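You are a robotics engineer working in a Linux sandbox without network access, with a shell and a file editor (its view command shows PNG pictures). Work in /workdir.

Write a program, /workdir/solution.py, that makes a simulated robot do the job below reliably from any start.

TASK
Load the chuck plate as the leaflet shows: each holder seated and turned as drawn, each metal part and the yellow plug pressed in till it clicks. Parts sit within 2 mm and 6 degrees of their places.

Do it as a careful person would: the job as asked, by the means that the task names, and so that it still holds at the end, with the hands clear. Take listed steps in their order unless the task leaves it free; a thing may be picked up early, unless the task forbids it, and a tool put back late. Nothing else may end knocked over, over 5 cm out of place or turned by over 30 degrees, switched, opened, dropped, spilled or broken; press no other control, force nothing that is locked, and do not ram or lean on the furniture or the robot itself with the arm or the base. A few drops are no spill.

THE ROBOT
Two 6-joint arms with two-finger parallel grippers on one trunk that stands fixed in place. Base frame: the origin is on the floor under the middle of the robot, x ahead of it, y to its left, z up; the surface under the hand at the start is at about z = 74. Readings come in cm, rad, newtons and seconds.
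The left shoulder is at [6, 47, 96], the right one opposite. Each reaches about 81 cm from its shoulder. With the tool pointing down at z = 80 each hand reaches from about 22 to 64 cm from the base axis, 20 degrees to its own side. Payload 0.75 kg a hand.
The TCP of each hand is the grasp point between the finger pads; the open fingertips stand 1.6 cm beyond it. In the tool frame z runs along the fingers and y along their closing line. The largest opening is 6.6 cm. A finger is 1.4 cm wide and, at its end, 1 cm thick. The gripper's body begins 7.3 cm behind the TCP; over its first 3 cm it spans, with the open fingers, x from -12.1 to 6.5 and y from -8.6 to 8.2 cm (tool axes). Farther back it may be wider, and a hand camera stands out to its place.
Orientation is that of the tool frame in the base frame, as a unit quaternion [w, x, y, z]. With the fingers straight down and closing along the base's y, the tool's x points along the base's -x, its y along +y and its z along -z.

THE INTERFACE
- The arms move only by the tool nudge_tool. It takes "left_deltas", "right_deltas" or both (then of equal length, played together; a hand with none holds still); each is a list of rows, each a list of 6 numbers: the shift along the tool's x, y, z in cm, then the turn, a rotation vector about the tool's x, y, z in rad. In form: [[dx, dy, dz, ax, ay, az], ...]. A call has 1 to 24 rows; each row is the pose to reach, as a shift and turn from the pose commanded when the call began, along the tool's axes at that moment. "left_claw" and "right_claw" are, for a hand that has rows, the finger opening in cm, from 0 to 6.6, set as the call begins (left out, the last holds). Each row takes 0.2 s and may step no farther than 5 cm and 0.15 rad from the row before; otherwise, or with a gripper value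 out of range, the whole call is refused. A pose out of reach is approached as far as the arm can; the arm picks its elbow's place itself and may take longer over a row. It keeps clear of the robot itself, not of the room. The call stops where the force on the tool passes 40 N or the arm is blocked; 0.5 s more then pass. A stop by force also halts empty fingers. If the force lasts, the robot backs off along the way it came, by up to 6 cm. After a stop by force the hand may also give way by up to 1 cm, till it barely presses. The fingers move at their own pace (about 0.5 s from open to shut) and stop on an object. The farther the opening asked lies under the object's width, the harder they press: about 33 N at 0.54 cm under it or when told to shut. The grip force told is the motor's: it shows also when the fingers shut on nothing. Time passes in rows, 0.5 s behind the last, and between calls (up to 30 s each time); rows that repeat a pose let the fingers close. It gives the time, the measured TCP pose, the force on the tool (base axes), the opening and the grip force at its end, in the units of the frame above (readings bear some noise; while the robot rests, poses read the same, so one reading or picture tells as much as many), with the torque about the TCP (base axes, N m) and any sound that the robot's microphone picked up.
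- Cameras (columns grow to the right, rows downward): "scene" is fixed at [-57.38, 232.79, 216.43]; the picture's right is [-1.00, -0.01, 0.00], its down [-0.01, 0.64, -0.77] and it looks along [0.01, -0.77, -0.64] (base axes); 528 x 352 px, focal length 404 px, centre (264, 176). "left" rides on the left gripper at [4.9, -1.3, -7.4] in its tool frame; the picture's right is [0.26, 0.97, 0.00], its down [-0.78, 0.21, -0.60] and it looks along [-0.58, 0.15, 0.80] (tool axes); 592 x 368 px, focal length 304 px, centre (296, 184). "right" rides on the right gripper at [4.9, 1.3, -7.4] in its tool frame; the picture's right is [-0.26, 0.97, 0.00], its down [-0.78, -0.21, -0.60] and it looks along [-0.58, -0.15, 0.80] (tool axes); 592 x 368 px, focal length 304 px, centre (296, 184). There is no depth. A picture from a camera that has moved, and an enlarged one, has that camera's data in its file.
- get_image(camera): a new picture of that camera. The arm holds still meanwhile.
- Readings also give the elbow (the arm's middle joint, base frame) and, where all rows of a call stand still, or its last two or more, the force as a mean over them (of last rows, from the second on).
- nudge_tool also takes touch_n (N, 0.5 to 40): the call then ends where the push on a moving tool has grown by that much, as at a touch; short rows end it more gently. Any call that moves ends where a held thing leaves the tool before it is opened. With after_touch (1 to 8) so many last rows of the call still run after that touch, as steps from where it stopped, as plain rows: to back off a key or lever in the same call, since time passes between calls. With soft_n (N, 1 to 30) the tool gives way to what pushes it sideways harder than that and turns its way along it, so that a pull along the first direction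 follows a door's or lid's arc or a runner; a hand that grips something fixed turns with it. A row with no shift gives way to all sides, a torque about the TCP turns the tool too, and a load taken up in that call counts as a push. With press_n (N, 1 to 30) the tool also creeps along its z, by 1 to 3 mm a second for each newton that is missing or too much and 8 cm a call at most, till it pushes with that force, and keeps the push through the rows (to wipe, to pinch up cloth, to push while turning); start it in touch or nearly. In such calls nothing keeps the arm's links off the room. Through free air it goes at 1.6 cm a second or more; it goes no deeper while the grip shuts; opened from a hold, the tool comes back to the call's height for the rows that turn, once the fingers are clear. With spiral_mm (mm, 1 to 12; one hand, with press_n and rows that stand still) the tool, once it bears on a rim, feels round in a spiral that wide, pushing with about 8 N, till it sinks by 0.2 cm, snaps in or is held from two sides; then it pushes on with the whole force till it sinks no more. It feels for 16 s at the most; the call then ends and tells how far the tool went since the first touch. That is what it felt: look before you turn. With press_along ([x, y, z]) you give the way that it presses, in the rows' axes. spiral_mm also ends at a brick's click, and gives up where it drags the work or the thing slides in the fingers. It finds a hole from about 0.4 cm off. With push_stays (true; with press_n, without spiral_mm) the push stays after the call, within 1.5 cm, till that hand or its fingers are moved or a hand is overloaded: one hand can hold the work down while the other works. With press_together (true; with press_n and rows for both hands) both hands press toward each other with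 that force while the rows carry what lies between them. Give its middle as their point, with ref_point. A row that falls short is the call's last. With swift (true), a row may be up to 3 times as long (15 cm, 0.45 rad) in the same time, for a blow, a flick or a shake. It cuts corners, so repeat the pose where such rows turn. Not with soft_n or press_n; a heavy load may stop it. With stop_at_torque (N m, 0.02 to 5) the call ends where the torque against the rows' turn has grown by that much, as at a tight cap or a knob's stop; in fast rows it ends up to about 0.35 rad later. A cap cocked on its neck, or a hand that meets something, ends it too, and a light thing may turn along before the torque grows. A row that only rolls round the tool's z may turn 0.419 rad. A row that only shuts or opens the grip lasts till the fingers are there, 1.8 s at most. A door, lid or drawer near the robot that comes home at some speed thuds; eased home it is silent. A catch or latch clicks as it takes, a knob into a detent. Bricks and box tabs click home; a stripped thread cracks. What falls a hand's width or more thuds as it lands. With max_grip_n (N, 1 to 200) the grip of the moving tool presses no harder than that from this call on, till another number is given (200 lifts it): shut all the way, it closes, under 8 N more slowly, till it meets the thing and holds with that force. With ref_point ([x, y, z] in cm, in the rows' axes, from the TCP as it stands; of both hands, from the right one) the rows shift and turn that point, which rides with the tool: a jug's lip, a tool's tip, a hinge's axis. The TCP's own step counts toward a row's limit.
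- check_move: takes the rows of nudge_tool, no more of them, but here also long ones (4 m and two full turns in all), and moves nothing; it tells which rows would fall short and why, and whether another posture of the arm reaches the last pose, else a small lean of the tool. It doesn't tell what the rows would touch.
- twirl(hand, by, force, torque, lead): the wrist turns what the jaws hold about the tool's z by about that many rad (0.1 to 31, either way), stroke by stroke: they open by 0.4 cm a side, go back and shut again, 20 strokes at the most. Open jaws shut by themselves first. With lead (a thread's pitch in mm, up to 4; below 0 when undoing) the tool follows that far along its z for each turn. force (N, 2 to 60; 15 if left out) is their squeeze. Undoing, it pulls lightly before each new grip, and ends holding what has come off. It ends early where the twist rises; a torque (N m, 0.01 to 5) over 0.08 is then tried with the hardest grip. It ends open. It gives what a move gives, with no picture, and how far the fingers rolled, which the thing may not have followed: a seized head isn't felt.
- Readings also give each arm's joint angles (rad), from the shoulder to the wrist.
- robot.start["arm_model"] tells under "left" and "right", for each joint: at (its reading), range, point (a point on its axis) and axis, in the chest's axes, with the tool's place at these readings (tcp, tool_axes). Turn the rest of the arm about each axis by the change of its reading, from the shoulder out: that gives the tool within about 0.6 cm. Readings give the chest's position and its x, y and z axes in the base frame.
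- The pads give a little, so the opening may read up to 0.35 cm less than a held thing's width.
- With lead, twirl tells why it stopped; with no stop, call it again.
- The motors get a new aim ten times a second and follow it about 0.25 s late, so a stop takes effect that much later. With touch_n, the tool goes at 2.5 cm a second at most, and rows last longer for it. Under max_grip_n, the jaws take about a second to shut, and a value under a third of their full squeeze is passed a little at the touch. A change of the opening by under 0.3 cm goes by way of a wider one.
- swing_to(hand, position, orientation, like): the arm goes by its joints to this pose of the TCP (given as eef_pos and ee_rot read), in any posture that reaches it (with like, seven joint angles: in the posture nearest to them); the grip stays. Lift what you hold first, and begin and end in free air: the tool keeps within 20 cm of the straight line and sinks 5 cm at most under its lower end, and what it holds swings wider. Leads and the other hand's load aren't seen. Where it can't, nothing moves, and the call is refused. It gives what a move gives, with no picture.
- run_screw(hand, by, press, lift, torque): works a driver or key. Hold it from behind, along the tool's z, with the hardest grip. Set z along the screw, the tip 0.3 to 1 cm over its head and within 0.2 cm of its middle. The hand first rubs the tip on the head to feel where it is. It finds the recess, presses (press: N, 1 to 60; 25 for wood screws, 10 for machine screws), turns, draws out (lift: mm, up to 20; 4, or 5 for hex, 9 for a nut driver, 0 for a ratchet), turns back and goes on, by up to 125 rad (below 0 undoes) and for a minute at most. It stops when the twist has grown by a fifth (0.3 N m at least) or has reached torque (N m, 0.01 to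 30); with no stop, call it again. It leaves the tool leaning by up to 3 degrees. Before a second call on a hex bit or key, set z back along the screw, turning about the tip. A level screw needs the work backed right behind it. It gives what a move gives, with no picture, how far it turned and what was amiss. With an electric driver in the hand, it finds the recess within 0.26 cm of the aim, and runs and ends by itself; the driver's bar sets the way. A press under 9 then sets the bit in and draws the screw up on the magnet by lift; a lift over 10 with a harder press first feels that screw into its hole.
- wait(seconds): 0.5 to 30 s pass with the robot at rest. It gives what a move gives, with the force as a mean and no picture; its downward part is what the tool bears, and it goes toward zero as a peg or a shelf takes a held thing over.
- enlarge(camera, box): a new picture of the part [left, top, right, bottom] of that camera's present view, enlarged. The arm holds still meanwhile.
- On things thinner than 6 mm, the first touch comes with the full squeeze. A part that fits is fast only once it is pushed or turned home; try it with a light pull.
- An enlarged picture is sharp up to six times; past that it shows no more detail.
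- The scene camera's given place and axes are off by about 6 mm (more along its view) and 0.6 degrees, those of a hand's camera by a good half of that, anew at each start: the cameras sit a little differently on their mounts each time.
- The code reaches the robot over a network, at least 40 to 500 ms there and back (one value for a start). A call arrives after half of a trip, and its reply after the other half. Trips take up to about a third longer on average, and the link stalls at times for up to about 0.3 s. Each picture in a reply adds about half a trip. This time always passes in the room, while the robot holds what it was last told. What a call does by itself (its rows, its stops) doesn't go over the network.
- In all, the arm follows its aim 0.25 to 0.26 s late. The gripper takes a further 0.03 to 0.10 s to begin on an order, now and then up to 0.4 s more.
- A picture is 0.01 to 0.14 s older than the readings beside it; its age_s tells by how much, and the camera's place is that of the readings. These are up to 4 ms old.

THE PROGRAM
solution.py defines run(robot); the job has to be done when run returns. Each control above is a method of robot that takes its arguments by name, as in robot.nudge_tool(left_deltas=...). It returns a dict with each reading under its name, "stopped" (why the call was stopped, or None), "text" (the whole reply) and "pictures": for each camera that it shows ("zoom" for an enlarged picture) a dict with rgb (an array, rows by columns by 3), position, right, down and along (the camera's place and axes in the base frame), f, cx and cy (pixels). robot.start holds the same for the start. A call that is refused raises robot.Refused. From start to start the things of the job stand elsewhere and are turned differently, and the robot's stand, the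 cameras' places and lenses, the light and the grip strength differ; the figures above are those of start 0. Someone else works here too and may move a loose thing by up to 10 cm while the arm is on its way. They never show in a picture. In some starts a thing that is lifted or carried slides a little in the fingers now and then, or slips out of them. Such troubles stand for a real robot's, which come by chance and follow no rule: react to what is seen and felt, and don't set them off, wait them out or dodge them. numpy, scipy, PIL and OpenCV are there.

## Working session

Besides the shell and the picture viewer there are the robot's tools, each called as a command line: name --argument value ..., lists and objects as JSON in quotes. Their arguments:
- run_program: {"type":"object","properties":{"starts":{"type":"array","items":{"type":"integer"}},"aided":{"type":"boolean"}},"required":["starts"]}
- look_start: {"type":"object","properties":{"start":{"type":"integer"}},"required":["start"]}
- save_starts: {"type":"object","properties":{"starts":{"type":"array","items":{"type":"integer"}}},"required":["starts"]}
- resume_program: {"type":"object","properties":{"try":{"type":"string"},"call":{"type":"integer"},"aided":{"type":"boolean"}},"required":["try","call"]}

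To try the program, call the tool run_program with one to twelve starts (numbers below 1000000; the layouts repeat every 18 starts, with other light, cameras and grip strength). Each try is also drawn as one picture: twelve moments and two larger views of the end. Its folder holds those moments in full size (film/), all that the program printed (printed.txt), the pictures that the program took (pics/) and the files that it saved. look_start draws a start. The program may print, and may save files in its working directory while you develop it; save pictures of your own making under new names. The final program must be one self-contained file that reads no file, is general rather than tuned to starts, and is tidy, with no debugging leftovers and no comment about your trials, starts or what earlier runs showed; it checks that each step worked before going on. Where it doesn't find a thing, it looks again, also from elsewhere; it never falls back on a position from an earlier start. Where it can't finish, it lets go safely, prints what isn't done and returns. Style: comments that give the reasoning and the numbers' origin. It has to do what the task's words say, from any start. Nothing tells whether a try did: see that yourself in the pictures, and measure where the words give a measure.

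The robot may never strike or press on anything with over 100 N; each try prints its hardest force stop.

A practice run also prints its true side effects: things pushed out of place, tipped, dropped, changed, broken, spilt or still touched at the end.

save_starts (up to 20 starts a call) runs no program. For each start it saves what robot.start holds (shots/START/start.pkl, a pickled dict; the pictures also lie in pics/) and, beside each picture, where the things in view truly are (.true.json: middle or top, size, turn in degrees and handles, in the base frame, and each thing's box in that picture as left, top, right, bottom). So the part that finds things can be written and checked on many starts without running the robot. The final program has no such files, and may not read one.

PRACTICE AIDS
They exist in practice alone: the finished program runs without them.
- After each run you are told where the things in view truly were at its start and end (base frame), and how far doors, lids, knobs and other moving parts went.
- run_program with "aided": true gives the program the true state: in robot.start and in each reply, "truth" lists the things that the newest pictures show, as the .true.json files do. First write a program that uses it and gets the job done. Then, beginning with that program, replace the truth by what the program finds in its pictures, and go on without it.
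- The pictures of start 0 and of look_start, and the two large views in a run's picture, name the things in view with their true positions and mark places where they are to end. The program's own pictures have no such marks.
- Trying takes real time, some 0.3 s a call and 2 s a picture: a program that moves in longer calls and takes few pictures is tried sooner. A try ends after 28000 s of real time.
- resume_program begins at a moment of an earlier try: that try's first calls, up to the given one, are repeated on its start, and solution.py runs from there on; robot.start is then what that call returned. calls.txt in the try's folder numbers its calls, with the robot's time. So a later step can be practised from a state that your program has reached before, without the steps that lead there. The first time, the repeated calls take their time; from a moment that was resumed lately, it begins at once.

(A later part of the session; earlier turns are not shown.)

```bash
cd /workdir; cat src/a_geom.py src/b_shapes.py
```

```text
import collections
import itertools

import cv2
import numpy as np
from scipy.spatial import ConvexHull
from scipy.spatial.transform import Rotation

# ----------------------------------------------------------------------------------------------
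# Poses.  A pose is a 4 x 4 matrix, or a stack of them; lengths are in cm and angles in rad.
# ----------------------------------------------------------------------------------------------

EX, EY, EZ = np.eye(3)
DEG = np.pi / 180


def norm(v):
    return np.linalg.norm(v, axis=-1)


def unit(v):
    return v / np.maximum(norm(v), 1e-9)[..., None]


def turn(vector):
    vector = np.array(vector, float)
    return Rotation.from_rotvec(vector.reshape(-1, 3)).as_matrix().reshape(vector.shape + (3,))


def about(axis, angle):
    """Rodrigues' formula, for one axis and any number of angles."""
    cross, angle = np.cross(np.eye(3), axis), np.asarray(angle)[..., None, None]
    return np.eye(3) + np.sin(angle) * cross + (1 - np.cos(angle)) * (cross @ cross)


def turn_of(matrix):
    return Rotation.from_matrix(matrix.reshape(-1, 3, 3)).as_rotvec().reshape(matrix.shape[:-1])


def pose(place=(0, 0, 0), axes=np.eye(3)):
    T = np.zeros(np.broadcast_shapes(np.shape(place)[:-1], axes.shape[:-2]) + (4, 4))
    T[..., :3, :3], T[..., :3, 3], T[..., 3, 3] = axes, place, 1
    return T


def inverse(T):
    return np.linalg.inv(T)


def carry(T, points):
    """Points of a frame as they lie in the outer one: one set for each pose of a stack."""
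    return points @ np.swapaxes(T[..., :3, :3], -1, -2) + (
        T[..., None, :3, 3] if np.ndim(points) > 1 else T[..., :3, 3])


def stepped(T, step):
    """T shifted by step[:3] and turned about its own origin by step[3:], in the outer axes."""
    return pose(T[..., :3, 3] + step[..., :3], turn(step[..., 3:]) @ T[..., :3, :3])


def step_between(A, B):
    """The step for which stepped(A, step) is B."""
    return np.concatenate([B[..., :3, 3] - A[..., :3, 3],
                           turn_of(B[..., :3, :3] @ np.swapaxes(A[..., :3, :3], -1, -2))], -1)


def raised(T, height):
    return pose(np.multiply.outer(height, EZ)) @ T


def drawn_back(T, length):
    """A tool's pose, drawn back along its fingers."""
    return T @ pose(np.multiply.outer(length, -EZ))


def doubt(shift, degrees, axes=np.eye(3)):
    """The covariance of a step, from its standard deviations along and about the given axes."""
    scale = np.kron(np.eye(2), axes) * np.r_[np.broadcast_to(shift, 3),
                                             np.broadcast_to(degrees, 3) * DEG]
    return scale @ scale.T


# ----------------------------------------------------------------------------------------------
# Shapes.  The kit's sizes were measured in enlarged pictures, with the plate (37 x 11.6 cm) as
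# the scale.  Where the things stand is found anew in every run.
# ----------------------------------------------------------------------------------------------

def box(x, y, z):
    """Corners of a box.  Each side is a pair (from, to), or a half width."""
    spans = [(-s, s) if np.isscalar(s) else s for s in (x, y, z)]
    return np.array(list(itertools.product(*spans)), float)


def ring(radius, z, count=24):
    angle = np.arange(count) * 2 * np.pi / count
    return np.c_[radius * np.cos(angle), radius * np.sin(angle), np.full(count, float(z))]


def octagon(x, y, cut, heights):
    """Corners of an upright block with half widths x and y whose corners are cut off."""
    return np.vstack([box(x, y - cut, heights), box(x - cut, y, heights)])


def half_turned(points):
    return [points, points * [-1, -1, 1]]


def quarter_turned(points):
    return [points @ about(EZ, k * np.pi / 2) for k in range(4)]


def creases(corners):
    """The edges of a convex solid: their ends, and the normals of the faces that meet there."""
    hull = ConvexHull(corners)
    for k, neighbours in enumerate(hull.neighbors):
        for m in neighbours[neighbours > k]:
            one, other = hull.equations[[k, m], :3]
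            if one @ other < 0.9999:
                yield *corners[np.intersect1d(hull.simplices[k], hull.simplices[m])], one, other


def skin(corner_sets, spacing):
    """Points along the edges and across the faces of convex solids, for tests of clearance."""
    points = []
    for corners in corner_sets:
        for triangle in corners[ConvexHull(corners).simplices]:
            n = int(norm(triangle - np.roll(triangle, 1, 0)).max() / spacing * 3) + 1
            shares = [(i, j, n - i - j) for i in range(n + 1) for j in range(n + 1 - i)]
            points.append(np.array(shares) @ triangle / n)
    points = np.vstack(points)
    # Of all points in one cell of a grid, the one farthest from the middle stands out most.
    points = points[np.argsort(-norm(points - points.mean(0)))]
    kept = np.unique(np.floor(points / spacing), axis=0, return_index=True)[1]
    return np.unique(np.vstack([points[kept], *corner_sets]), axis=0)


class Solids:
    """Convex solids, each held as the planes that bound it."""

    def __init__(self, corner_sets):
        self.corners = [np.asarray(c, float) for c in corner_sets]
        self.planes = [np.unique(ConvexHull(c).equations.round(5), axis=0).astype(np.float32)
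                       for c in self.corners]
        self.low = np.array([c.min(0) for c in self.corners])
        self.high = np.array([c.max(0) for c in self.corners])

    def entry(self, eye, points, swell=-0.03):
        """At what share of the way from the eye to each point a solid is met; 1 if none is.

        The solids are shrunk a little unless told otherwise, so that none hides its own edges.
        """
        rays = (points - eye).astype(np.float32)
        middles, radii = (self.low + self.high) / 2 - eye, norm(self.high - self.low) / 2 + swell
        near = (middles ** 2).sum(1) - np.maximum(unit(rays) @ middles.T, 0) ** 2 < radii ** 2
        share = np.ones(len(points), np.float32)
        for k in np.nonzero(near.any(0))[0]:
            some, planes = np.nonzero(near[:, k])[0], self.planes[k]
            slope = planes[:, :3] @ rays[some].T + 1e-9
            cut = (swell - planes[:, :3] @ eye - planes[:, 3])[:, None] / slope
            enter = np.where(slope < 0, cut, 0).max(0, initial=0)
            leave = np.where(slope > 0, cut, 1).min(0, initial=1)
            share[some] = np.minimum(share[some], np.where(enter < leave, enter, 1))
        return share

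    def gaps(self, points, within):
        """Each point's distance from the solids (a lower bound; below 0 inside), up to `within`."""
        flat = np.ascontiguousarray(points.reshape(-1, 3).T, np.float32)
        gaps = np.full(flat.shape[1], within, np.float32)

        def inside(among, low, high):
            return np.nonzero(((among > low[:, None] - within)
                               & (among < high[:, None] + within)).all(0))[0]

        near = inside(flat, self.low.min(0), self.high.max(0))
        flat = flat[:, near]
        for planes, low, high in zip(self.planes, self.low, self.high) if len(near) else ():
            some = inside(flat, low, high)
            gaps[near[some]] = np.minimum(gaps[near[some]],
                                          (planes[:, :3] @ flat[:, some] + planes[:, 3:]).max(0))
        return gaps.reshape(points.shape[:-1])


class Shape:
    """The edges that a thing shows in a picture, and the solids that hide what lies behind it.

    Each edge point keeps its direction and the normals of the two faces that meet there.  An
    edge between two facets of a round body shows only as the body's outline.
    """

    def __init__(self, spacing):
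        self.spacing = spacing
        self.rows, self.pieces, self.sketches = [], [], {}

    def edge(self, a, b, one, other, piece=-1):
        length = norm(b - a)
        count = max(1, round(min(length / self.spacing, 12 + length / 0.8)))
        for share in (np.arange(count) + 0.5) / count:
            self.rows.append(np.r_[a + share * (b - a), (b - a) / length, one, other,
                                   length / count, piece])

    def mark(self, loop, normal):
        """An outline drawn on a face, such as a screw's head or the rim of a hole."""
        for a, b in zip(loop, np.roll(loop, 1, axis=0)):
            self.edge(a, b, normal, normal)

    def disc(self, middle, normal, radius, count):
        across = unit(np.cross(normal, [0.3, 0.5, 0.7]))
        axes = np.c_[across, np.cross(normal, across), normal]
        # The polygon's sides are sampled in their middles, which are to lie on the circle.
        self.mark(ring(radius / np.cos(np.pi / count), 0, count) @ axes.T + middle, normal)

    def solid(self, corners):
        for a, b, one, other in creases(corners):
            self.edge(a, b, one, other, len(self.pieces))
        self.pieces.append(corners)

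    def lathe(self, *profile):
        """A convex round piece about the z axis, from pairs of radius and height."""
        self.solid(np.vstack([ring(radius, z) for radius, z in profile]))

    def finish(self):
        self.solids, rows = Solids(self.pieces), np.array(self.rows)
        for k, planes in enumerate(self.solids.planes):
            # No edge shows inside another piece, nor where two pieces join in one flat face.
            heights = rows[:, :3] @ planes[:, :3].T + planes[:, 3]
            flush = np.maximum(rows[:, 6:9] @ planes[:, :3].T, rows[:, 9:12] @ planes[:, :3].T)
            seam = ((heights > -0.01) & (flush > 0.999)).any(1) & (heights.max(1) < 0.01)
            rows = rows[~(seam | (heights.max(1) < -0.01)) | np.isin(rows[:, 13], (k, -1))]
        self.points, self.tangents, self.one, self.other = np.split(rows[:, :12], 4, axis=1)
        self.lengths = rows[:, 12]
        self.outline_only = ((self.one * self.other).sum(1) > 0.9) & (rows[:, 13] >= 0)
        self.corners = np.vstack(self.pieces)
        return self

    def showing(self, eye):
        """The numbers of the edge points that the thing itself does not hide from the eye."""
        rays = eye - self.points
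        one, other = (rays * self.one).sum(1) > 0, (rays * self.other).sum(1) > 0
        some = np.nonzero(np.where(self.outline_only, one != other, one | other))[0]
        return some[self.solids.entry(eye, self.points[some]) >= 1]

    def sketch(self, eyes, count):
        """For each eye, a count of evenly spread edge points that show, and the length each
        stands for.  Searches ask often, so they are kept, in steps of about ten degrees.
        """
        keys = [(count, *way) for way in np.round(unit(eyes) * 6).tolist()]
        for key in set(keys) - self.sketches.keys():
            way = unit(np.array(key[1:]) + 0.01)
            some = self.showing(way * norm(eyes[0]))
            lengths = np.cumsum(self.lengths[some] * norm(np.cross(self.tangents[some], way)))
            picked = np.searchsorted(lengths, (np.arange(count) + 0.5) / count * lengths[-1])
            self.sketches[key] = some[picked], lengths[-1] / count
        return map(np.array, zip(*map(self.sketches.get, keys)))


# All poses are kept in the board's frame: its origin lies on the board under the plate's middle,
# x points away from the orange strip, y from chuck 4 to chuck 1, and z up.
BOARD_X, BOARD_Y, TABLE_Z = (-8.7, 21.3), (-32.0, 28.0), -1.0
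CHUCKS = {number: np.array([0.8, 22.5 - 9.0 * number, 5.2]) for number in (1, 2, 3, 4)}
RACK_HOLES = [np.array([15.8, y, 4.8]) for y in (4.5, 13.5, 22.5)]


def board_shape():
    """Rounded edges are drawn along the middle of the rounding, up to 0.5 mm inside the faces."""
    shape = Shape(0.35)
    shape.solid(box(BOARD_X, BOARD_Y, (TABLE_Z, 0)))
    shape.solid(octagon(5.78, 18.48, 0.55, (0, 1.56)))                          # plate
    shape.mark(box((-5.42, -3.21), 17.5, (1.6, 1.6))[[0, 2, 6, 4]], EZ)         # orange strip
    prism = np.vstack([box((1.87, 2.79), 0.244, (0, 0.28)), box((1.87, 2.79), 0.1, (0, 0.556))])
    for top in CHUCKS.values():
        shape.solid(octagon(3.47, 3.47, 0.46, (-3.64, -0.01)) + top)
        shape.disc(top, EZ, 1.09, 20)
        shape.disc(top - 0.02 * EZ, EZ, 0.99, 20)
        for corners, screw in zip(quarter_turned(prism), quarter_turned(np.array([2.9, 1.35, 0]))):
            shape.solid(corners + top)
            shape.disc(screw + top, EZ, 0.23, 8)
    shape.solid(box((12.83, 18.77), (0.53, 26.47), (0, 4.75)))                  # rack
    shape.solid(box((-2.17, 2.77), (-29.47, -24.53), (0, 2.15)))                # the plug's stand
    for hole in RACK_HOLES + [np.array([0.3, -27.0, 2.2])]:
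        shape.disc(hole - 0.04 * EZ, EZ, 1.05, 16)
    return shape.finish()


def leaflet_shape():
    """An A3 board that leans back; the origin lies under the middle of its lower edge."""
    shape = Shape(1.0)
    shape.solid(np.vstack([box((0, 0.4), 21, (0, 0)), box((13.4, 13.8), 21, (26.5, 26.5))]))
    return shape.finish()


# The loose things have their origin in the middle of their outer box and z up as they are fitted.
# Their x is the way across the holder's slot, y the way along it.

def holder_shape():
    shape = Shape(0.22)
    shape.solid(box(2.48, 2.48, (0.12, 2.6)))
    for jaw, cheek in zip(half_turned(box((1.33, 2.48), 2.48, (2.6, 4.98))),
                          half_turned(box(2.0, (2.48, 2.8), (1.24, 3.76)))):
        shape.solid(jaw)
        shape.solid(cheek)
    for side in (-1, 1):
        shape.edge(*box((2.48 * side,) * 2, 2.48, (2.6, 2.6))[[0, 2]], side * EX, side * EX)
        for other in (-1, 1):
            for radius in (0.375, 0.19):                                        # brass rings
                shape.disc(np.array([2.53 * side, 1.3 * other, 3.95]), side * EX, radius, 10)
            shape.disc(np.array([1.2 * other, 2.83 * side, 1.93]), side * EY, 0.28, 8)
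    for feet in (box((1.72, 2.48), (1.72, 2.48), (-0.56, 0.12)),
                 box((1.86, 2.48), (0.31, 0.95), (-0.42, 0.12)),
                 box((1.86, 2.48), (-0.95, -0.31), (-0.42, 0.12))):
        for foot in quarter_turned(feet):
            shape.solid(foot)
    shape.lathe((0.79, 0.12), (0.79, -1.86))                                    # spigot
    shape.lathe((0.51, -1.86), (0.51, -2.65))
    shape.lathe((0.85, -2.65), (0.85, -3.2), (0.41, -4.08))
    shape.lathe((0.41, -4.08), (0.6, -4.65), (0.46, -5.0))
    return shape.finish()


PART_X, PART_Y = 1.275, 2.45                                  # half sizes, the same for all three
SLIT_DOTS = np.array([[0, 0, 4.12 - 0.885 * row] for row in range(6)])


def slit_block_shape():
    shape = Shape(0.22)
    shape.solid(box(PART_X, PART_Y, 5.1))
    return shape.finish()


def comb_shape():
    shape = Shape(0.22)
    shape.solid(box(PART_X, PART_Y, (-3.3, 1.3)))
    for y in np.linspace(-1, 1, 4) * (PART_Y - 0.35):
        shape.solid(box(PART_X, (y - 0.35, y + 0.35), (1.3, 3.3)))
    return shape.finish()


def punch_shape():
    shape = Shape(0.22)
    shape.solid(box(PART_X, PART_Y, (-3.8, 0.98)))
    shape.solid(box(PART_X, 0.8, (0.98, 1.85)))
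    shape.solid(np.vstack([box(PART_X, 0.8, (1.85, 1.85)), box(PART_X, 1.6, (3.8, 3.8))]))
    return shape.finish()


def plug_shape():
    shape = Shape(0.22)
    shape.lathe((1.11, 0), (1.11, 1.9), (1.01, 2.0))
    shape.lathe((1.51, -0.32), (1.51, 0))
    shape.lathe((0.89, -2.0), (0.89, -0.32))
    return shape.finish()


def yellow(colour):
    red, green, blue = colour
    return 0.95 * green < red < 1.6 * green and blue < 0.68 * green


def grey(colour):
    return np.ptp(colour) < 10 + 0.3 * max(colour)


def black(colour):
    return grey(colour) and max(colour) < 70


PAD = 0.9                   # the middle of the finger pads lies this far beyond the TCP


def faces(axis, width, *spans):
    """A pair of opposite faces, and the box in which the middle between the pads may lie."""
    corners = box(*spans)
    return axis, width, corners.min(0), corners.max(0)


def part_faces(low, high):
    """The pads keep 0.6 cm from the edges."""
    spans = PART_X - 0.6, PART_Y - 0.6, (low + 0.6, high - 0.6)
    return [faces(EX, 2 * PART_X, 0, *spans[1:]), faces(EY, 2 * PART_Y, spans[0], 0, spans[2])]


class Kind:
    """A kind of loose thing, and the regular grasps on it: poses of the tool in the thing's frame.

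    The pads meet on the thing's axis at `height`: near the centre of its mass, yet so high that
    the fingertips stay clear of whatever it is fitted into.  They close across the upright ones of
    its `faces`, and the fingers may lean about their closing line.
    """

    def __init__(self, name, count, shape, coloured, weight, centre, height, faces):
        self.name, self.count, self.shape, self.coloured = name, count, shape, coloured
        self.weight, self.centre, self.faces = weight, centre * EZ, faces      # the weight in N
        self.skin, self.foot = skin(shape.pieces, 1.0), -shape.corners[:, 2].min()
        sides = [(np.arctan2(axis[1], axis[0]) + half * np.pi, width)
                 for axis, width, low, high in faces for half in (0.5, 1.5)
                 if axis[2] == 0 and low[2] <= height <= high[2]]
        (spins, widths), leans = np.transpose(sides), np.arange(-160, 161, 10) * DEG
        axes = about(EZ, spins)[:, None] @ about(EY, np.pi + leans)
        self.grasps = drawn_back(pose(height * EZ, axes.reshape(-1, 3, 3)), PAD)
        self.widths = np.repeat(widths, len(leans))


HOLDER = Kind('holder', 3, holder_shape(), grey, 3.3, 2.0, 2.2, [
    faces(EX, 4.96, 0, 1.8, (0.7, 4.3)), faces(EY, 5.6, 1.4, 0, (1.8, 3.2)),
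    *[faces(EZ, 5.45, (x, x), 2.0, (2.25, 2.25)) for x in (-1.95, 1.95)],       # jaw and feet
    *[faces(axis, 1.58, 0, 0, (-1.6, -1.2)) for axis in ring(1, 0, 8)[:4]]])    # spigot
SLIT_BLOCK = Kind('slit block', 1, slit_block_shape(), grey, 3.4, 0, 0.8, part_faces(-5.1, 5.1))
COMB = Kind('brass comb', 1, comb_shape(), yellow, 6.1, -0.35, 0.6, part_faces(-3.3, 2.6))
PUNCH = Kind('dovetail punch', 1, punch_shape(), black, 5.8, -0.4, 0.1, part_faces(-3.8, 0.98))
PLUG = Kind('plug', 1, plug_shape(), yellow, 0.2, 0, 1.5, [
    faces(axis, 2.22, 0, 0, (1.0, 1.6)) for axis in ring(1, 0, 12)[:6]])
KINDS = PLUG, COMB, PUNCH, HOLDER, SLIT_BLOCK       # those easiest to tell come first


class Body:
    """A shape at a pose."""

    def __init__(self, shape, at, kind=None):
        self.shape, self.pose, self.kind = shape, at, kind
```

```bash
cd /workdir; cat src/c_arm.py
```

```text
# ----------------------------------------------------------------------------------------------
# The arms.  Link lengths and joint ranges are those of robot.start["arm_model"]; the third of
# its seven joints is fixed and left out.  The wrist is kept bent one way, so that each pose has
# one posture and no move passes the straight wrist, where the forearm would spin.
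# ----------------------------------------------------------------------------------------------

UPPER_ARM, FOREARM, HAND = np.array([5.96, 0, 30.0]), 30.0, 19.97
JOINT_AXES = np.array([EZ, EY, EY, EZ, EY, EZ])
# The ranges less a margin for the commands' lead, with elbow and wrist never quite stretched.
JOINTS_LOW = np.array([-2.0, -1.6, 0.42, -2.4, 0.17, -2.95])
JOINTS_HIGH = np.array([2.0, 1.15, 2.7, 2.4, 2.08, 2.95])
OPEN = 6.6
BOARD_HEIGHT = 75.0         # the task's table height of 74, and the board's thickness


def links(q):
    """The frames of the six joints and of the tool, in the shoulder's frame."""
    frames, T = [], pose()
    for k, reach in enumerate((0 * EZ, 0 * EZ, UPPER_ARM, 0 * EZ, FOREARM * EZ, 0 * EZ)):
        T = T @ pose(reach, about(JOINT_AXES[k], q[..., k]))
        frames.append(T)
    return frames + [T @ pose(HAND * EZ)]


def joints_for(T):
    """The joint angles that put the tool at T in the shoulder's frame; NaN beyond its reach."""
    wrist = T[..., :3, 3] - HAND * T[..., :3, 2]
    upper, kink = norm(UPPER_ARM), np.arctan2(UPPER_ARM[0], UPPER_ARM[2])
    bend = (norm(wrist) ** 2 - upper ** 2 - FOREARM ** 2) / (2 * upper * FOREARM)
    elbow = np.arccos(np.clip(bend, -1, 1))
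    swing = np.arctan2(wrist[..., 1], wrist[..., 0])
    lean = (np.arctan2(norm(wrist[..., :2]), wrist[..., 2])
            - np.arctan2(FOREARM * np.sin(elbow), upper + FOREARM * np.cos(elbow)))
    M = about(EY, -lean - elbow) @ about(EZ, -swing) @ T[..., :3, :3]
    q = np.stack([swing, lean - kink, elbow + kink, np.arctan2(M[..., 1, 2], M[..., 0, 2]),
                  np.arccos(np.clip(M[..., 2, 2], -1, 1)),
                  np.arctan2(M[..., 2, 1], -M[..., 2, 0])], -1)
    return np.where(np.abs(bend)[..., None] <= 1, q, np.nan)


def jacobians(q):
    """How the elbow, the wrist and the pads move, in m for each rad of each joint."""
    frames = links(q)
    axes = np.stack([T[..., :3, :3] @ axis for T, axis in zip(frames, JOINT_AXES)], -2)
    origins = np.stack([T[..., :3, 3] for T in frames[:6]], -2)
    return [np.cross(axes, T[..., None, :3, 3] - origins) * (np.arange(6) < joints)[:, None] / 100
            for T, joints in ((frames[2], 2), (frames[4], 3), (drawn_back(frames[6], -PAD), 6))]


def levers(q):
    """The lever, in units of 50 cm, with which the hand's weight bears on each joint."""
    _, wrist, pads = jacobians(q)
    return -(0.43 * wrist + 0.57 * pads)[..., 2] / 0.5


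def moments(q, force):
    """The moments on the joints, in N m, of the arm's own weight and of a force at the pads.

    The arm weighs like 8 N at the elbow, 8 N at the wrist and 3.5 N at the pads.
    """
    elbow, wrist, pads = jacobians(q)
    return -(7.9 * elbow + 7.9 * wrist + 3.5 * pads)[..., 2], (pads @ force[..., None])[..., 0]


# Measured from how far the readings trail the commands.  The motors make up for only a part of
# the arm's own weight, and the shoulder's gear has so much friction under load that it cannot
# lift against more than STALL, though it holds and lowers much more.
STIFFNESS = np.array([260, 260, 230, 55, 50, 50])               # N m / rad
UNBALANCED = np.array([0, 0.72, 0.53, 0.55, 0.3, 0])            # share of the own weight
FRICTION = np.array([0.15, 0.3, 0.3, 0.14, 0.18, 0.16]) * DEG
FRICTION_SHARE = np.array([0, 0.32, 0.1, 0.05, 0.05, 0])        # of the moment on the joint
STALL = 11.5                                                    # N m


def burden(q, weight):
    """The moment on the shoulder, as a share of what it can lift."""
    return sum(moments(q, -weight * EZ))[..., 1] / STALL


def trail(q, force, ways):
    """How far each joint trails its command; `ways` tells, from -1 to 1, which way it moves."""
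    own, outer = moments(q, force)
    band = FRICTION + FRICTION_SHARE * np.abs(own + outer) / STIFFNESS
    return ways * band - (UNBALANCED * own + outer) / STIFFNESS


# The gripper in the tool's frame, as the task gives it and as the other hand's camera shows it.
# A finger's y counts from its pad.
FINGER = [np.vstack([box((-0.4, 0.7), (0, 0.3), (1.65, 1.65)), box((-0.8, 0.9), (0, 1), (0.6, 0.6)),
                     box((-2.1, 1.7), (0.4, 2.5), (-3, -3))]),
          np.vstack([box((-2.1, 1.7), (0.4, 2.5), (-3, -3)), box(2.8, (0.6, 2.6), (-4.4, -4.4)),
                     box(2.2, (0.6, 2.6), (-7.3, -7.3))])]
PALM = [box(3.0, 8.6, (-10.0, -7.3)), box((-12.1, -4), 2.8, (-14.0, -9.0)),
        box((3, 6.5), 2.6, (-9.6, -6.9)), box((-4.5, 3), 3.5, (-22.0, -10.0))]
FINGER_SOLIDS, PALM_SOLIDS = Solids(FINGER), Solids(PALM)
FOREARM_SOLIDS = Solids([box(3.5, 4.0, (-3.0, FOREARM + 3))])
FINGER_SKIN, PALM_SKIN = skin(FINGER, 1.0), skin(PALM, 2.0)
FOREARM_SKIN = skin(FOREARM_SOLIDS.corners, 5.0)


def finger_frames(opening):
    """The second finger is the first one's mirror image."""
    return [np.diag([1.0, side, 1, 1]) @ pose(EY * opening / 2) for side in (1, -1)]


def read_pose(reply, side):
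    w, x, y, z = reply[side + '_ee_rot']
    return pose(reply[side + '_eef_pos'], Rotation.from_quat([x, y, z, w]).as_matrix())


def camera_pose(picture):
    axes = np.c_[picture['right'], picture['down'], picture['along']]
    return pose(picture['position'], Rotation.from_matrix(axes).as_matrix())


class Arm:
    """One arm, and what has been learnt about where its readings are wrong.

    The tool truly lies millimetres and degrees from where it is read.  Each picture of the board
    tells where the camera truly is, and a Kalman filter puts that down to five causes, six
    numbers each: the shoulder's place against the board, an offset of each joint, its sag under
    the hand's weight, its play (which is forgotten as the joint moves on), and the camera's seat.
    """

    SHOULDER, OFFSET, SAG, PLAY, SEAT = (slice(6 * k, 6 * k + 6) for k in range(5))
    PLAY_SIZE = 0.15 * DEG

    def __init__(self, robot, side):
        start = robot.start
        self.robot, self.side = robot, side
        self.shoulder = pose(np.add(start['chest position'], start['arm_model'][side]['point'][1]))
        self.seat = inverse(read_pose(start, side)) @ camera_pose(start['pictures'][side])
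        self.guess = pose(-BOARD_HEIGHT * EZ)       # of the base frame's pose in the board's
        self.load, self.held = None, None           # the thing held, and its pose before the camera
        self.taught = False
        self.strength = 0.95                        # the burden that it is trusted to lift
        self.errors = np.zeros(30)
        # The task gives the errors' sizes: 2 to 6 degrees at the tool, 3.5 mm and 0.35 degrees at
        # the camera's seat.  Shoulder and elbow move the tool by millimetres, so they err less.
        self.spread = np.diag(np.r_[2, 2, 0.3, np.array([0.15, 0.15, 3, 1, 1, 1, 2, 2, 3]) * DEG,
                                    np.array([0, 1, 1, 3, 3, 0]) * DEG + 1e-4, [self.PLAY_SIZE] * 6,
                                    [0.3] * 3, [0.3 * DEG] * 3] ** 2)
        self.q = None
        self.note(start)
        self.rebase()

    def note(self, reply):
        self.opening = reply[self.side + '_gripper_width']
        self.force = self.guess[:3, :3] @ reply[self.side + '_contact_force']
        q = joints_for(inverse(self.shoulder) @ read_pose(reply, self.side))
        if self.q is not None:
            self.forget_play(np.exp(-np.abs(q - self.q) / 0.3))
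        self.q = q

    def rebase(self):
        """At the start and after a stop, the command is known only to lie near the reading."""
        self.wanted, self.push, self.command_doubt = self.q, np.zeros(3), 25.0
        self.command = links(self.q + 0.5 * trail(self.q, -self.weight * EZ, 0))[6]

    @property
    def weight(self):
        return self.load.kind.weight if self.load else 0.0

    def forget_play(self, kept):
        keep = np.ones(30)
        keep[self.PLAY] = kept
        self.errors = keep * self.errors
        self.spread = np.outer(keep, keep) * self.spread + np.diag(1 - keep ** 2) * self.PLAY_SIZE ** 2

    def mount(self, errors=None):
        """The shoulder's frame in the board's."""
        errors = self.errors if errors is None else errors
        return stepped(self.guess @ self.shoulder, errors[..., self.SHOULDER])

    @property
    def base(self):
        return self.mount() @ inverse(self.shoulder)

    def joint_errors(self, q, errors):
        return errors[..., self.OFFSET] + errors[..., self.PLAY] + errors[..., self.SAG] * levers(q)

    @property
    def posture(self):
        """The true joint angles.  All planning is done in these."""
        return self.q + self.joint_errors(self.q, self.errors)

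    @property
    def aim(self):
        """The posture that the arm was last told to take."""
        return self.wanted + self.joint_errors(self.wanted, self.errors)

    @property
    def tool(self):
        return self.tool_at(self.posture)

    @property
    def eye(self):
        """The camera's pose in the tool's frame."""
        return stepped(self.seat, self.errors[self.SEAT])

    @property
    def in_hand(self):
        return self.eye @ self.held

    def tool_at(self, posture):
        return self.mount() @ links(posture)[6]

    def posture_for(self, T):
        return joints_for(inverse(self.mount()) @ T)

    def leeway(self, postures):
        """How far, in rad, each posture is from the nearest limit; below 0 beyond it or out of reach."""
        read = postures - self.errors[self.OFFSET]
        return np.nan_to_num(np.minimum(read - JOINTS_LOW, JOINTS_HIGH - read).min(-1), nan=-1)

    def camera_model(self):
        """The camera's pose, and how it changes with each of the errors."""
        errors = self.errors + np.vstack([np.zeros(30), 1e-4 * np.eye(30)])
        cameras = (self.mount(errors) @ links(self.q + self.joint_errors(self.q, errors))[6]
                   @ stepped(self.seat, errors[:, self.SEAT]))
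        return cameras[0], step_between(cameras[0], cameras[1:]).T / 1e-4

    def camera(self):
        """Where the camera is expected, and the covariance of that."""
        camera, slope = self.camera_model()
        return camera, slope @ self.spread @ slope.T

    def learn(self, camera, covariance):
        before, self.taught = self.errors, True
        for _ in range(3):                  # degrees of error are too much for one linear step
            expected, slope = self.camera_model()
            gain = self.spread @ slope.T @ inverse(slope @ self.spread @ slope.T + covariance)
            self.errors = before + gain @ (step_between(expected, camera)
                                           + slope @ (self.errors - before))
        self.spread = self.spread - gain @ slope @ self.spread
        self.spread = (self.spread + self.spread.T) / 2

    def fingers(self):
        return [(FINGER_SOLIDS, self.tool @ frame) for frame in finger_frames(self.opening)]

    def parts(self, posture=None):
        """The solids of the hand and the forearm, each with its pose."""
        frames = [self.mount() @ T for T in links(self.posture if posture is None else posture)]
        return [(PALM_SOLIDS, frames[6]), (FOREARM_SOLIDS, frames[2])] + [
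            (FINGER_SOLIDS, frames[6] @ frame) for frame in finger_frames(self.opening)]

    def skin(self, postures, opening):
        """Points on the fingers, and on the rest of the arm, for each of the postures."""
        frames = [self.mount() @ T for T in links(postures)]
        fingers = np.vstack([carry(frame, FINGER_SKIN) for frame in finger_frames(opening)])
        return carry(frames[6], fingers), np.concatenate(
            [carry(frames[6], PALM_SKIN), carry(frames[2], FOREARM_SKIN)], -2)

    def nudge(self, postures, rest=0, claw=None, push=None):
        """Passes through the postures, one a row, and stands for `rest` rows at the end.

        Each command leads its joint by the sag and the friction to be expected, and by what it
        takes to exert `push` (in N; given, even as zero, whenever the hand may touch something).
        Rows count from the last command, so that is kept track of; and after a free move, what
        the joints trail by beyond expectation corrects it.
        """
        wanted = postures - self.joint_errors(postures, self.errors)
        ways = [np.zeros(6)]
        for step in np.diff(np.vstack([self.q, wanted]), axis=0):
            ways.append(np.clip(ways[-1] + step / (0.08 * DEG), -1, 1))
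        # The push changes gradually over the rows.
        before, self.push = self.push, np.zeros(3) if push is None else push
        pushes = np.linspace(before, self.push, len(wanted) + 1)[1:]
        force = -self.weight * EZ - pushes @ self.mount()[:3, :3]
        trails = trail(wanted, force, np.array(ways[1:]))
        rows = step_between(pose(), inverse(self.command) @ links(wanted + trails)[6])
        # A change of the lead can make the first step longer than a row may be.
        first = int(max(norm(rows[0, :3]) / 4.5, norm(rows[0, 3:]) / 0.14)) + 1
        rows = np.vstack([np.outer(np.arange(1, first) / first, rows[0]), rows, *rows[[-1] * rest]])
        order = {self.side + '_deltas': rows[:24].round(5).tolist()}
        if claw is not None:
            order[self.side + '_claw'] = float(claw)
        reply = self.robot.nudge_tool(**order)
        self.note(reply)
        self.wanted, self.command = wanted[-1], self.command @ stepped(pose(), rows[:24][-1])
        MOVED(self, wanted, ways[-1], force, push, reply)
        surprise = step_between(self.command, links(self.q + trails[-1])[6])
        if reply['stopped']:
            self.rebase()
        elif push is None and norm(surprise[:3]) < 1.5 + self.command_doubt / 10:
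            gain = self.command_doubt / (self.command_doubt + 1)
            self.command, self.command_doubt = stepped(self.command, gain * surprise), gain + 0.15
        return reply
```

```bash
cd /workdir; cat src/d_vision.py src/e_search.py
```

```text
# ----------------------------------------------------------------------------------------------
# Seeing.  The metal things mirror the table and the board, so their colours tell little, but
# their edges are sharp.  A search tries many poses against maps of edges; a fit then draws the
# best ones onto the edges to a fraction of a pixel.
# ----------------------------------------------------------------------------------------------

DIRECTIONS = 12             # edges are sorted by direction, in steps of 15 degrees
RANDOM = np.random.default_rng(0)


class Picture:
    def __init__(self, data):
        self.rgb, self.focal = data['rgb'], data['f']
        self.centre = np.array([data['cx'], data['cy']]) - 0.5      # pixel 0 spans 0 to 1
        self.size = np.array(self.rgb.shape[1::-1])

    def tone(self):
        """The root of the colours, in which an edge in the shade is as strong as a lit one."""
        return cv2.GaussianBlur(np.sqrt(self.rgb.astype(np.float32) / 255), (0, 0), 0.7)

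    def project(self, seen):
        return self.focal * seen[..., :2] / np.maximum(seen[..., 2:], 0.5) + self.centre

    def holds(self, pixels, margin=4):
        return ((pixels > margin) & (pixels < self.size - 1 - margin)).all(-1)


def across_edges(seen, tangents):
    """The normals in the picture of edges given in the camera's frame, scaled by foreshortening."""
    along = tangents[..., :2] - seen[..., :2] * tangents[..., 2:] / np.maximum(seen[..., 2:], 0.5)
    return along[..., ::-1] * [-1, 1]


def direction_of(normals):
    return np.round(np.arctan2(normals[..., 1], normals[..., 0]) / np.pi * DIRECTIONS
                    ).astype(int) % DIRECTIONS


def first_met(eye, points, screens, swell=-0.03):
    """As Solids.entry, for a list of solids with their poses."""
    share = np.ones(len(points))
    for solids, T in screens:
        back = inverse(T)
        share = np.minimum(share, solids.entry(carry(back, eye), carry(back, points), swell))
    return share


def screens_of(bodies):
    return [(body.shape.solids, body.pose) for body in bodies]


class Shot:
    """The pictures that a hand's camera took from one pose: the whole view, then enlargements."""

    def __init__(self, arm, picture, other_arm):
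        self.pictures = [Picture(picture)]
        self.pose, self.covariance = arm.camera()
        # The own fingers ride with the camera, so they are kept in its frame.
        self.fingers = [(solids, inverse(self.pose) @ T) for solids, T in arm.fingers()]
        self.others = other_arm.parts()
        self.maps = {}

    def sees(self, points, screens):
        """Which points nothing hides.  The robot's parts are taken 1.5 mm larger for safety."""
        robot = [(solids, self.pose @ T) for solids, T in self.fingers] + self.others
        eye = self.pose[:3, 3]
        return np.minimum(first_met(eye, points, robot, 0.15), first_met(eye, points, screens)) >= 1

    def covers(self, points, screens, margin=4):
        """Which points lie in the whole view, with nothing in front of them."""
        seen, whole = carry(inverse(self.pose), points), self.pictures[0]
        covered = (seen[:, 2] > 2) & whole.holds(whole.project(seen), margin)
        covered[covered] = self.sees(points[covered], screens)
        return covered

    def edges(self, body, screens):
        """The numbers of the body's edge points that are in sight in the whole view."""
        some = body.shape.showing(carry(inverse(body.pose), self.pose[:3, 3]))
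        return some[self.covers(carry(body.pose, body.shape.points[some]), screens)]

    def edge_map(self, tolerance):
        """For each direction and pixel, how much an edge there speaks for a pose.

        A clear edge within the tolerance counts about 0.7.  The mean of the surroundings is taken
        off, so that print and clutter count no more than a blank, or what the fingers hide.
        """
        if tolerance not in self.maps:
            picture = self.pictures[0]
            tone = picture.tone()
            gx, gy = (cv2.Sobel(tone, -1, *order) / 8 for order in ((1, 0), (0, 1)))
            xx, yy, xy = (gx * gx).sum(2), (gy * gy).sum(2), (gx * gy).sum(2)
            strength, angle = np.sqrt(xx + yy), np.arctan2(2 * xy, xx - yy) / 2
            # The grain sets the median, and an edge is to stand well above it.
            strength = strength ** 2 / (strength ** 2 + (0.006 + 2 * np.median(strength)) ** 2)
            hidden = np.zeros(tone.shape[:2], np.uint8)
            for solids, T in self.fingers:
                for corners in solids.corners:
                    outline = picture.project(carry(T, corners)).astype(np.int32)
                    cv2.fillConvexPoly(hidden, cv2.convexHull(outline), 1)
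            free = 1 - cv2.dilate(hidden, np.ones((15, 15), np.uint8))
            free[[0, -1]] = free[:, [0, -1]] = 0
            reach = cv2.getStructuringElement(cv2.MORPH_ELLIPSE, (2 * tolerance - 1,) * 2)
            layers = []
            for k in range(DIRECTIONS):
                match = free * strength * cv2.pow(np.cos(angle - k * np.pi / DIRECTIONS), 20)
                match = cv2.GaussianBlur(cv2.dilate(match, reach), (0, 0), 0.5 * tolerance)
                layers.append(free * (match - cv2.blur(match, (12 * tolerance + 9,) * 2)))
            self.maps[tolerance] = np.array(layers, np.float16)
        return self.maps[tolerance]

    def evidence(self, edge_map, points, tangents, shifts):
        """The map's value at each edge point, for each shift of the points: (..., shifts)."""
        picture, back = self.pictures[0], inverse(self.pose)
        seen = carry(back, points).astype(np.float32)
        layer = direction_of(across_edges(seen, tangents @ back[:3, :3].T))
        shifts = (shifts @ back[:3, :3].T).astype(np.float32)
        scale = picture.focal / np.maximum(seen[..., 2:] + shifts[:, 2], 0.5)
        column, row = (np.clip((seen[..., k, None] + shifts[:, k]) * scale
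                               + np.float32(picture.centre[k] + 0.5), 0, picture.size[k] - 1
                               ).astype(np.int32) for k in (0, 1))
        width, height = picture.size
        row += (layer * height).astype(np.int32)[..., None]
        return edge_map.take(row * int(width) + column).astype(np.float32)


def nearest_edges(tone, pixels, normals, reach):
    """How far along each normal the picture's edge lies, and how clear it is (0 to 1)."""
    steps = np.arange(-reach - 1, reach + 1.01, 0.5)
    profile = 0
    for aside in (-1.2, 0, 1.2):                     # three parallel lines even out the grain
        at = pixels + aside * normals[:, ::-1] * [-1, 1]
        at = (at[:, None] + steps[:, None] * normals[:, None]).astype(np.float32)
        profile = profile + cv2.remap(tone, at, None, cv2.INTER_LINEAR,
                                      borderMode=cv2.BORDER_REPLICATE) / 3
    slope = norm(profile[:, 2:] - profile[:, :-2])
    left, middle, right, steps = slope[:, :-2], slope[:, 1:-1], slope[:, 2:], steps[2:-2]
    merit = ((middle >= right) & (middle > left)) * np.minimum(middle, 0.06) * np.exp(
        -(steps / reach) ** 2)
    best = np.arange(len(pixels)), merit.argmax(1)
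    peak = 0.25 * (left - right)[best] / np.minimum((left - 2 * middle + right)[best], -1e-6)
    clear = np.clip((middle[best] - 0.006) / 0.03, 0, 1) * (merit[best] > 0)
    return steps[best[1]] + np.clip(peak, -0.25, 0.25), clear


def fit(shots, bodies, free, screens, reaches=(5, 4, 3, 2, 2, 1.5)):
    """Draws the bodies' edges onto those of the shots, by least squares.

    `free` gives the prior covariance of each shot or body that may move.  Each of these gets
    `covariance` (afterwards) and `measured` (by the pictures alone).  Each body gets `seen`, the
    length of its edges in sight over all shots, and `found`, how much of that lies on an edge.
    """
    slots = {item: slice(6 * k, 6 * k + 6) for k, item in enumerate(free)}
    priors = {item: item.pose for item in free}
    tones = {picture: picture.tone() for shot in shots for picture in shot.pictures}
    for count, reach in enumerate(reaches):
        if count in (0, len(reaches) // 2):
            sight = {(shot, body): shot.edges(body, screens + screens_of(
                [other for other in bodies if other is not body]))
                for shot in shots for body in bodies}
        normal, pull = np.zeros((6 * len(free),) * 2), np.zeros(6 * len(free))
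        for body in bodies:
            body.seen = body.found = 1e-6
        for (shot, body), some in sight.items():
            relative = inverse(shot.pose) @ body.pose
            for picture in shot.pictures[::-1]:      # each point counts in its largest picture
                seen = carry(relative, body.shape.points[some])
                inside = picture.holds(picture.project(seen))
                used, seen, some = some[inside], seen[inside], some[~inside]
                if not len(used):
                    continue
                normals = across_edges(seen, body.shape.tangents[used] @ relative[:3, :3].T)
                lengths, normals = body.shape.lengths[used] * norm(normals), unit(normals)
                pixels_per_cm = picture.focal / seen[:, 2]
                # Roundings and small errors of the shapes take up more pixels in a close view.
                blur = np.sqrt(1 + (np.median(pixels_per_cm) / 30) ** 2)
                offsets, clear = nearest_edges(tones[picture], picture.project(seen), normals,
                                               reach * blur)
                body.seen += lengths.sum()
                body.found += (lengths * np.minimum(2 * clear, 1))[np.abs(offsets) < blur].sum()
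                # About eight pixels of an edge make one measurement that is good to half a pixel.
                weights = (clear * np.minimum(lengths * pixels_per_cm / 8, 1) / (0.5 * blur) ** 2
                           / (1 + (offsets / (0.3 * reach * blur)) ** 2))
                slopes = pixels_per_cm[:, None] * np.c_[
                    normals, -(normals * seen[:, :2]).sum(1) / seen[:, 2]] @ shot.pose[:3, :3].T
                points, rows = carry(shot.pose, seen), np.zeros((len(used), len(pull)))
                for item, sign in ((body, 1), (shot, -1)):
                    if item in free:
                        rows[:, slots[item]] = sign * np.c_[
                            slopes, np.cross(points - item.pose[:3, 3], slopes)]
                normal += rows.T @ (rows * weights[:, None])
                pull += rows.T @ (weights * offsets)
        for item, slot in slots.items():
            item.measured = inverse(normal[slot, slot] + 1e-4 * np.eye(6))
            normal[slot, slot] += inverse(free[item])
            pull[slot] += inverse(free[item]) @ step_between(item.pose, priors[item])
        covariance = inverse(normal)
        for item, slot in slots.items():
            item.pose = stepped(item.pose, (covariance @ pull)[slot])
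            item.covariance = covariance[slot, slot]


def home_in(merit, start, covariance, count=1500):
    """The best pose near `start`, by sampling ever more narrowly round the best samples so far."""
    steps, information = RANDOM.multivariate_normal(np.zeros(6), covariance, count), inverse(covariance)
    for shrink, tolerance in ((0.3, 5), (0.2, 5), (0.12, 3), (0.08, 3), (0.04, 2), (0.02, 2)):
        merits = merit(stepped(start, steps), tolerance)
        merits -= 0.01 * np.abs(merits).max() * ((steps @ information) * steps).sum(1) / 2
        best = steps[np.argsort(-merits)[:count // 60]]
        steps = best[RANDOM.integers(len(best), size=count)] + RANDOM.multivariate_normal(
            np.zeros(6), shrink ** 2 * covariance + 0.2 * np.cov(best.T), count)
        steps[:len(best)] = best
    return stepped(start, best[0])


# ----------------------------------------------------------------------------------------------
# Searching for things in shots whose cameras are tied to the board.
# ----------------------------------------------------------------------------------------------

TABLE = Solids([box(200, 200, (TABLE_Z - 30, TABLE_Z))])
HALF_TURN = pose(axes=about(EZ, np.pi))     # every loose thing looks and fits the same after this


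def grid(*spans):
    return np.array(list(itertools.product(*spans)), float)


def yaws(span=360, step=15):
    return about(EZ, np.arange(0, span, step) * DEG)


# The ways to rest on a flat face: upright, upside down, and on either side.
RESTING = np.vstack([yaws(180), yaws(180) @ about(EX, np.pi),
                     yaws() @ about(EY, np.pi / 2), yaws() @ about(EX, np.pi / 2)])
# All other ways, as when a thing leans on another.
LEANING = np.vstack([yaws(360, 20) @ about(EY, tilt * DEG) @ spin for tilt in (20, 40, 60, 80, 105)
                     for spin in yaws(180, 22.5)])


def difference(A, B):
    """The distance and the angle between two poses of a loose thing."""
    steps = step_between(A, np.array([B, B @ HALF_TURN]))
    return norm(steps[0, :3]), norm(steps[:, 3:]).min()


def gaps(points, obstacles, within=3.0):
    """The least distance of each set of points from the obstacles, which are solids with poses."""
    least = np.full(points.shape[:-2], within)
    for solids, T in obstacles:
        least = np.minimum(least, solids.gaps(carry(inverse(T), points), within).min(-1))
    return least


class Search:
    """Looks among those edges in the shots that the known bodies do not account for."""

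    def __init__(self, shots, known):
        self.shots, self.known, self.screens, self.maps = shots, known, screens_of(known), {}

    def know(self, body):
        self.known = self.known + [body]
        self.screens = screens_of(self.known)
        self.maps = {key: self.without([body], *key, layers) for key, layers in self.maps.items()}

    def edge_map(self, shot, tolerance):
        if (shot, tolerance) not in self.maps:
            self.maps[shot, tolerance] = self.without(self.known, shot, tolerance,
                                                      shot.edge_map(tolerance))
        return self.maps[shot, tolerance]

    def without(self, bodies, shot, tolerance, layers):
        """An edge map in which the bodies' own edges count for nothing."""
        whole, layers = shot.pictures[0], layers.copy()
        taken = np.zeros(layers.shape, np.uint8)
        for body in bodies:
            T, some = inverse(shot.pose) @ body.pose, shot.edges(body, self.screens)
            seen, tangents = carry(T, body.shape.points[some]), body.shape.tangents[some] @ T[:3, :3].T
            layer = direction_of(across_edges(seen, tangents))
            for share, beside in itertools.product((-1 / 3, 0, 1 / 3), (-1, 0, 1)):
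                pixels = whole.project(seen + share * body.shape.lengths[some, None] * tangents)
                column, row = np.clip(pixels.round().astype(int), 0, whole.size - 1).T
                taken[(layer + beside) % DIRECTIONS, row, column] = 1
        reach = cv2.getStructuringElement(cv2.MORPH_ELLIPSE, (2 * tolerance + 3,) * 2)
        taken = np.array([cv2.dilate(layer, reach) for layer in taken], bool)
        layers[taken] = np.minimum(layers[taken], 0)
        return layers

    def ground(self, places):
        """The points on the table, or on what is known to stand on it, below the places."""
        places = places * [1, 1, 0] + TABLE_Z * EZ
        above = places.mean(0) + 2000 * EZ
        return places + np.outer(1 - first_met(above, places, self.screens, 0), 2000 * EZ)

    def sweep(self, shape, turns, places, count, tile=8.0):
        """Tries the shape in each turn on each place; yields the best poses, spot by spot."""
        rises = -(shape.corners @ turns[:, 2].T).min(0)
        merits = np.zeros((len(turns), len(places)), np.float32)
        tiles = np.floor(places[:, :2] / tile) @ [1000, 1]
        for shot in self.shots:
            covered = shot.covers(places + 8 * EZ, self.screens, -20) | shot.covers(places + 2 * EZ, self.screens)
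            for number in np.unique(tiles[covered]):
                some = covered & (tiles == number)
                middle = places[some].mean(0)
                eyes = (shot.pose[:3, 3] - middle - 3 * EZ) @ turns
                picked, lengths = shape.sketch(eyes, 40)
                points = carry(pose(middle + np.outer(rises, EZ), turns), shape.points[picked])
                merits[:, some] += lengths[:, None] * shot.evidence(
                    self.edge_map(shot, 5), points, shape.tangents[picked] @ turns.swapaxes(1, 2),
                    places[some] - middle).sum(1)
        for _ in range(count):
            near = np.nonzero(norm((places - places[merits.max(0).argmax()])[:, :2]) < 2.5)[0]
            rivals = []
            for k in np.argsort(-merits[:, near].max(1))[:40]:
                guess = pose(places[near[merits[k, near].argmax()]] + rises[k] * EZ, turns[k])
                if len(rivals) < 4 and all(difference(guess, T)[1] > 35 * DEG for T in rivals):
                    rivals.append(guess)
            merits[:, near] = -np.inf
            yield rivals

    def merit(self, shape, near):
        """A function that rates poses close to `near`."""
        views = []
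        for shot in self.shots:
            [some], [length] = shape.sketch(carry(inverse(near), shot.pose[None, :3, 3]), 60)
            some = some[shot.covers(carry(near, shape.points[some]), self.screens)]
            if len(some) > 6:
                views.append((shot, shape.points[some], shape.tangents[some], length))
        # The mean over all edges in sight, but a few cm of them cannot make it high.
        total = 20 + sum(length * len(points) for _, points, _, length in views)
        return lambda poses, tolerance: sum((length / total * shot.evidence(
            self.edge_map(shot, tolerance), carry(poses, points),
            tangents @ poses[:, :3, :3].swapaxes(1, 2), np.zeros((1, 3))).sum((1, 2))
            for shot, points, tangents, length in views), np.zeros(len(poses)))

    def refine(self, shape, guess, spread):
        """A body at the best pose near the guess, with its merit."""
        body = Body(shape, home_in(self.merit(shape, guess), guess, spread, 360))
        fit(self.shots, [body], {body: spread / 3}, self.screens, (3, 2, 2, 1.5))
        body.merit = self.merit(shape, body.pose)(body.pose[None], 2)[0]
        return body

    def colour(self, shape, at):
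        """The median colour of a shape's faces over all shots."""
        colours, inner = [np.zeros((1, 3))], carry(at, 0.75 * shape.points[::4])
        for shot in self.shots:
            whole, seen = shot.pictures[0], inner[shot.covers(inner, self.screens)]
            column, row = whole.project(carry(inverse(shot.pose), seen)).round().astype(int).T
            colours.append(whole.rgb[row, column])
        return np.median(np.vstack(colours), axis=0)

    def gap(self, kind, at):
        return gaps(carry(at, kind.skin), self.screens + [(TABLE, pose())])

    def best_of(self, kind, guesses):
        """The thing that the guesses lead to, if its edges, colour and footing all agree."""
        shape, flat, loose = kind.shape, doubt([0.5, 0.5, 0.1], [1, 1, 8]), doubt(0.4, 7)
        bodies = [self.refine(shape, guess, flat if np.abs(guess[2, :3]).max() > 0.999 else loose)
                  for guess in guesses
                  if self.gap(kind, guess) > -2 and kind.coloured(self.colour(shape, guess))]
        if not bodies or max(body.merit for body in bodies) < 0.12:
            return None
        # A holder looks much the same a quarter turn on, and a part upside down.
        twin = about(EZ, np.pi / 2) if kind is HOLDER else about(EX, np.pi)
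        for axes, spread in ((np.eye(3), loose), (twin, loose / 9), (np.eye(3), loose)):
            best = max(bodies, key=lambda body: body.merit)
            bodies.append(self.refine(shape, best.pose @ pose(axes=axes), spread))
        best = max(bodies, key=lambda body: body.merit)
        best.kind = kind
        DEBUG(self, best)
        # True matches have a merit of 0.24 or more and about 0.75 of their edges found.
        if (best.merit > 0.2 and best.found > max(0.62 * best.seen, 30)
                and abs(self.gap(kind, best.pose)) < 0.6
                and kind.coloured(self.colour(shape, best.pose))):
            return best

    def busy_spots(self, places, count):
        """The places above which most edges are left unexplained."""
        points, total, views = places + 4 * EZ, 0, 1
        for shot in self.shots:
            whole = shot.pictures[0]
            busy = cv2.blur((self.edge_map(shot, 2) > 0.35).mean(0), (25, 25)).clip(0)
            pixels = whole.project(carry(inverse(shot.pose), points)).round().astype(int)
            column, row = np.clip(pixels, 0, whole.size - 1).T
            covered = shot.covers(points, self.screens)
            total, views = total + covered * np.sqrt(busy[row, column]), views + covered
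        merits = total / views * (gaps(points[:, None], self.screens) > 2)
        for _ in range(count):
            spot = places[merits.argmax()]
            merits[norm((places - spot)[:, :2]) < 5] = -1
            yield spot

    def things(self, wanted, places):
        """Finds as many as it can of the wanted things, a list of kinds: first at rest, then leaning."""
        wanted, found = list(wanted), []

        def gather(turns, places, tries):
            for kind in sorted(set(wanted), key=KINDS.index):
                for guesses in self.sweep(kind.shape, turns, places, tries):
                    body = self.best_of(kind, guesses)
                    if body:
                        self.know(body)
                        found.append(body)
                        wanted.remove(kind)
                    if kind not in wanted:
                        break

        gather(RESTING, self.ground(places), 10)
        steps = np.arange(-3, 3.1)
        for spot in self.busy_spots(places, 6) if wanted else ():
            gather(np.vstack([RESTING, LEANING]),
                   grid(spot[0] + steps, spot[1] + steps, [TABLE_Z, 0, 1.5, 3, 4.9]), 1)
        return found

    def leaflet(self, shape):
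        """The leaflet's stand behind the board, or None."""
        places = grid(np.arange(22, 50.0), np.arange(-30, 31.0), [TABLE_Z])
        guesses = self.sweep(shape, about(EZ, np.arange(-40, 41, 2) * DEG), places, 3)
        best = max((self.refine(shape, rivals[0], doubt([0.7, 0.7, 0.05], [0.3, 0.3, 1.5]))
                    for rivals in guesses), key=lambda body: body.merit)
        DEBUG(self, best)
        return best if best.found > max(0.5 * best.seen, 50) else None

def DEBUG(*a): pass
def NOTE(*a): pass
def MOVED(*a): pass
def SAW(*a): pass
```

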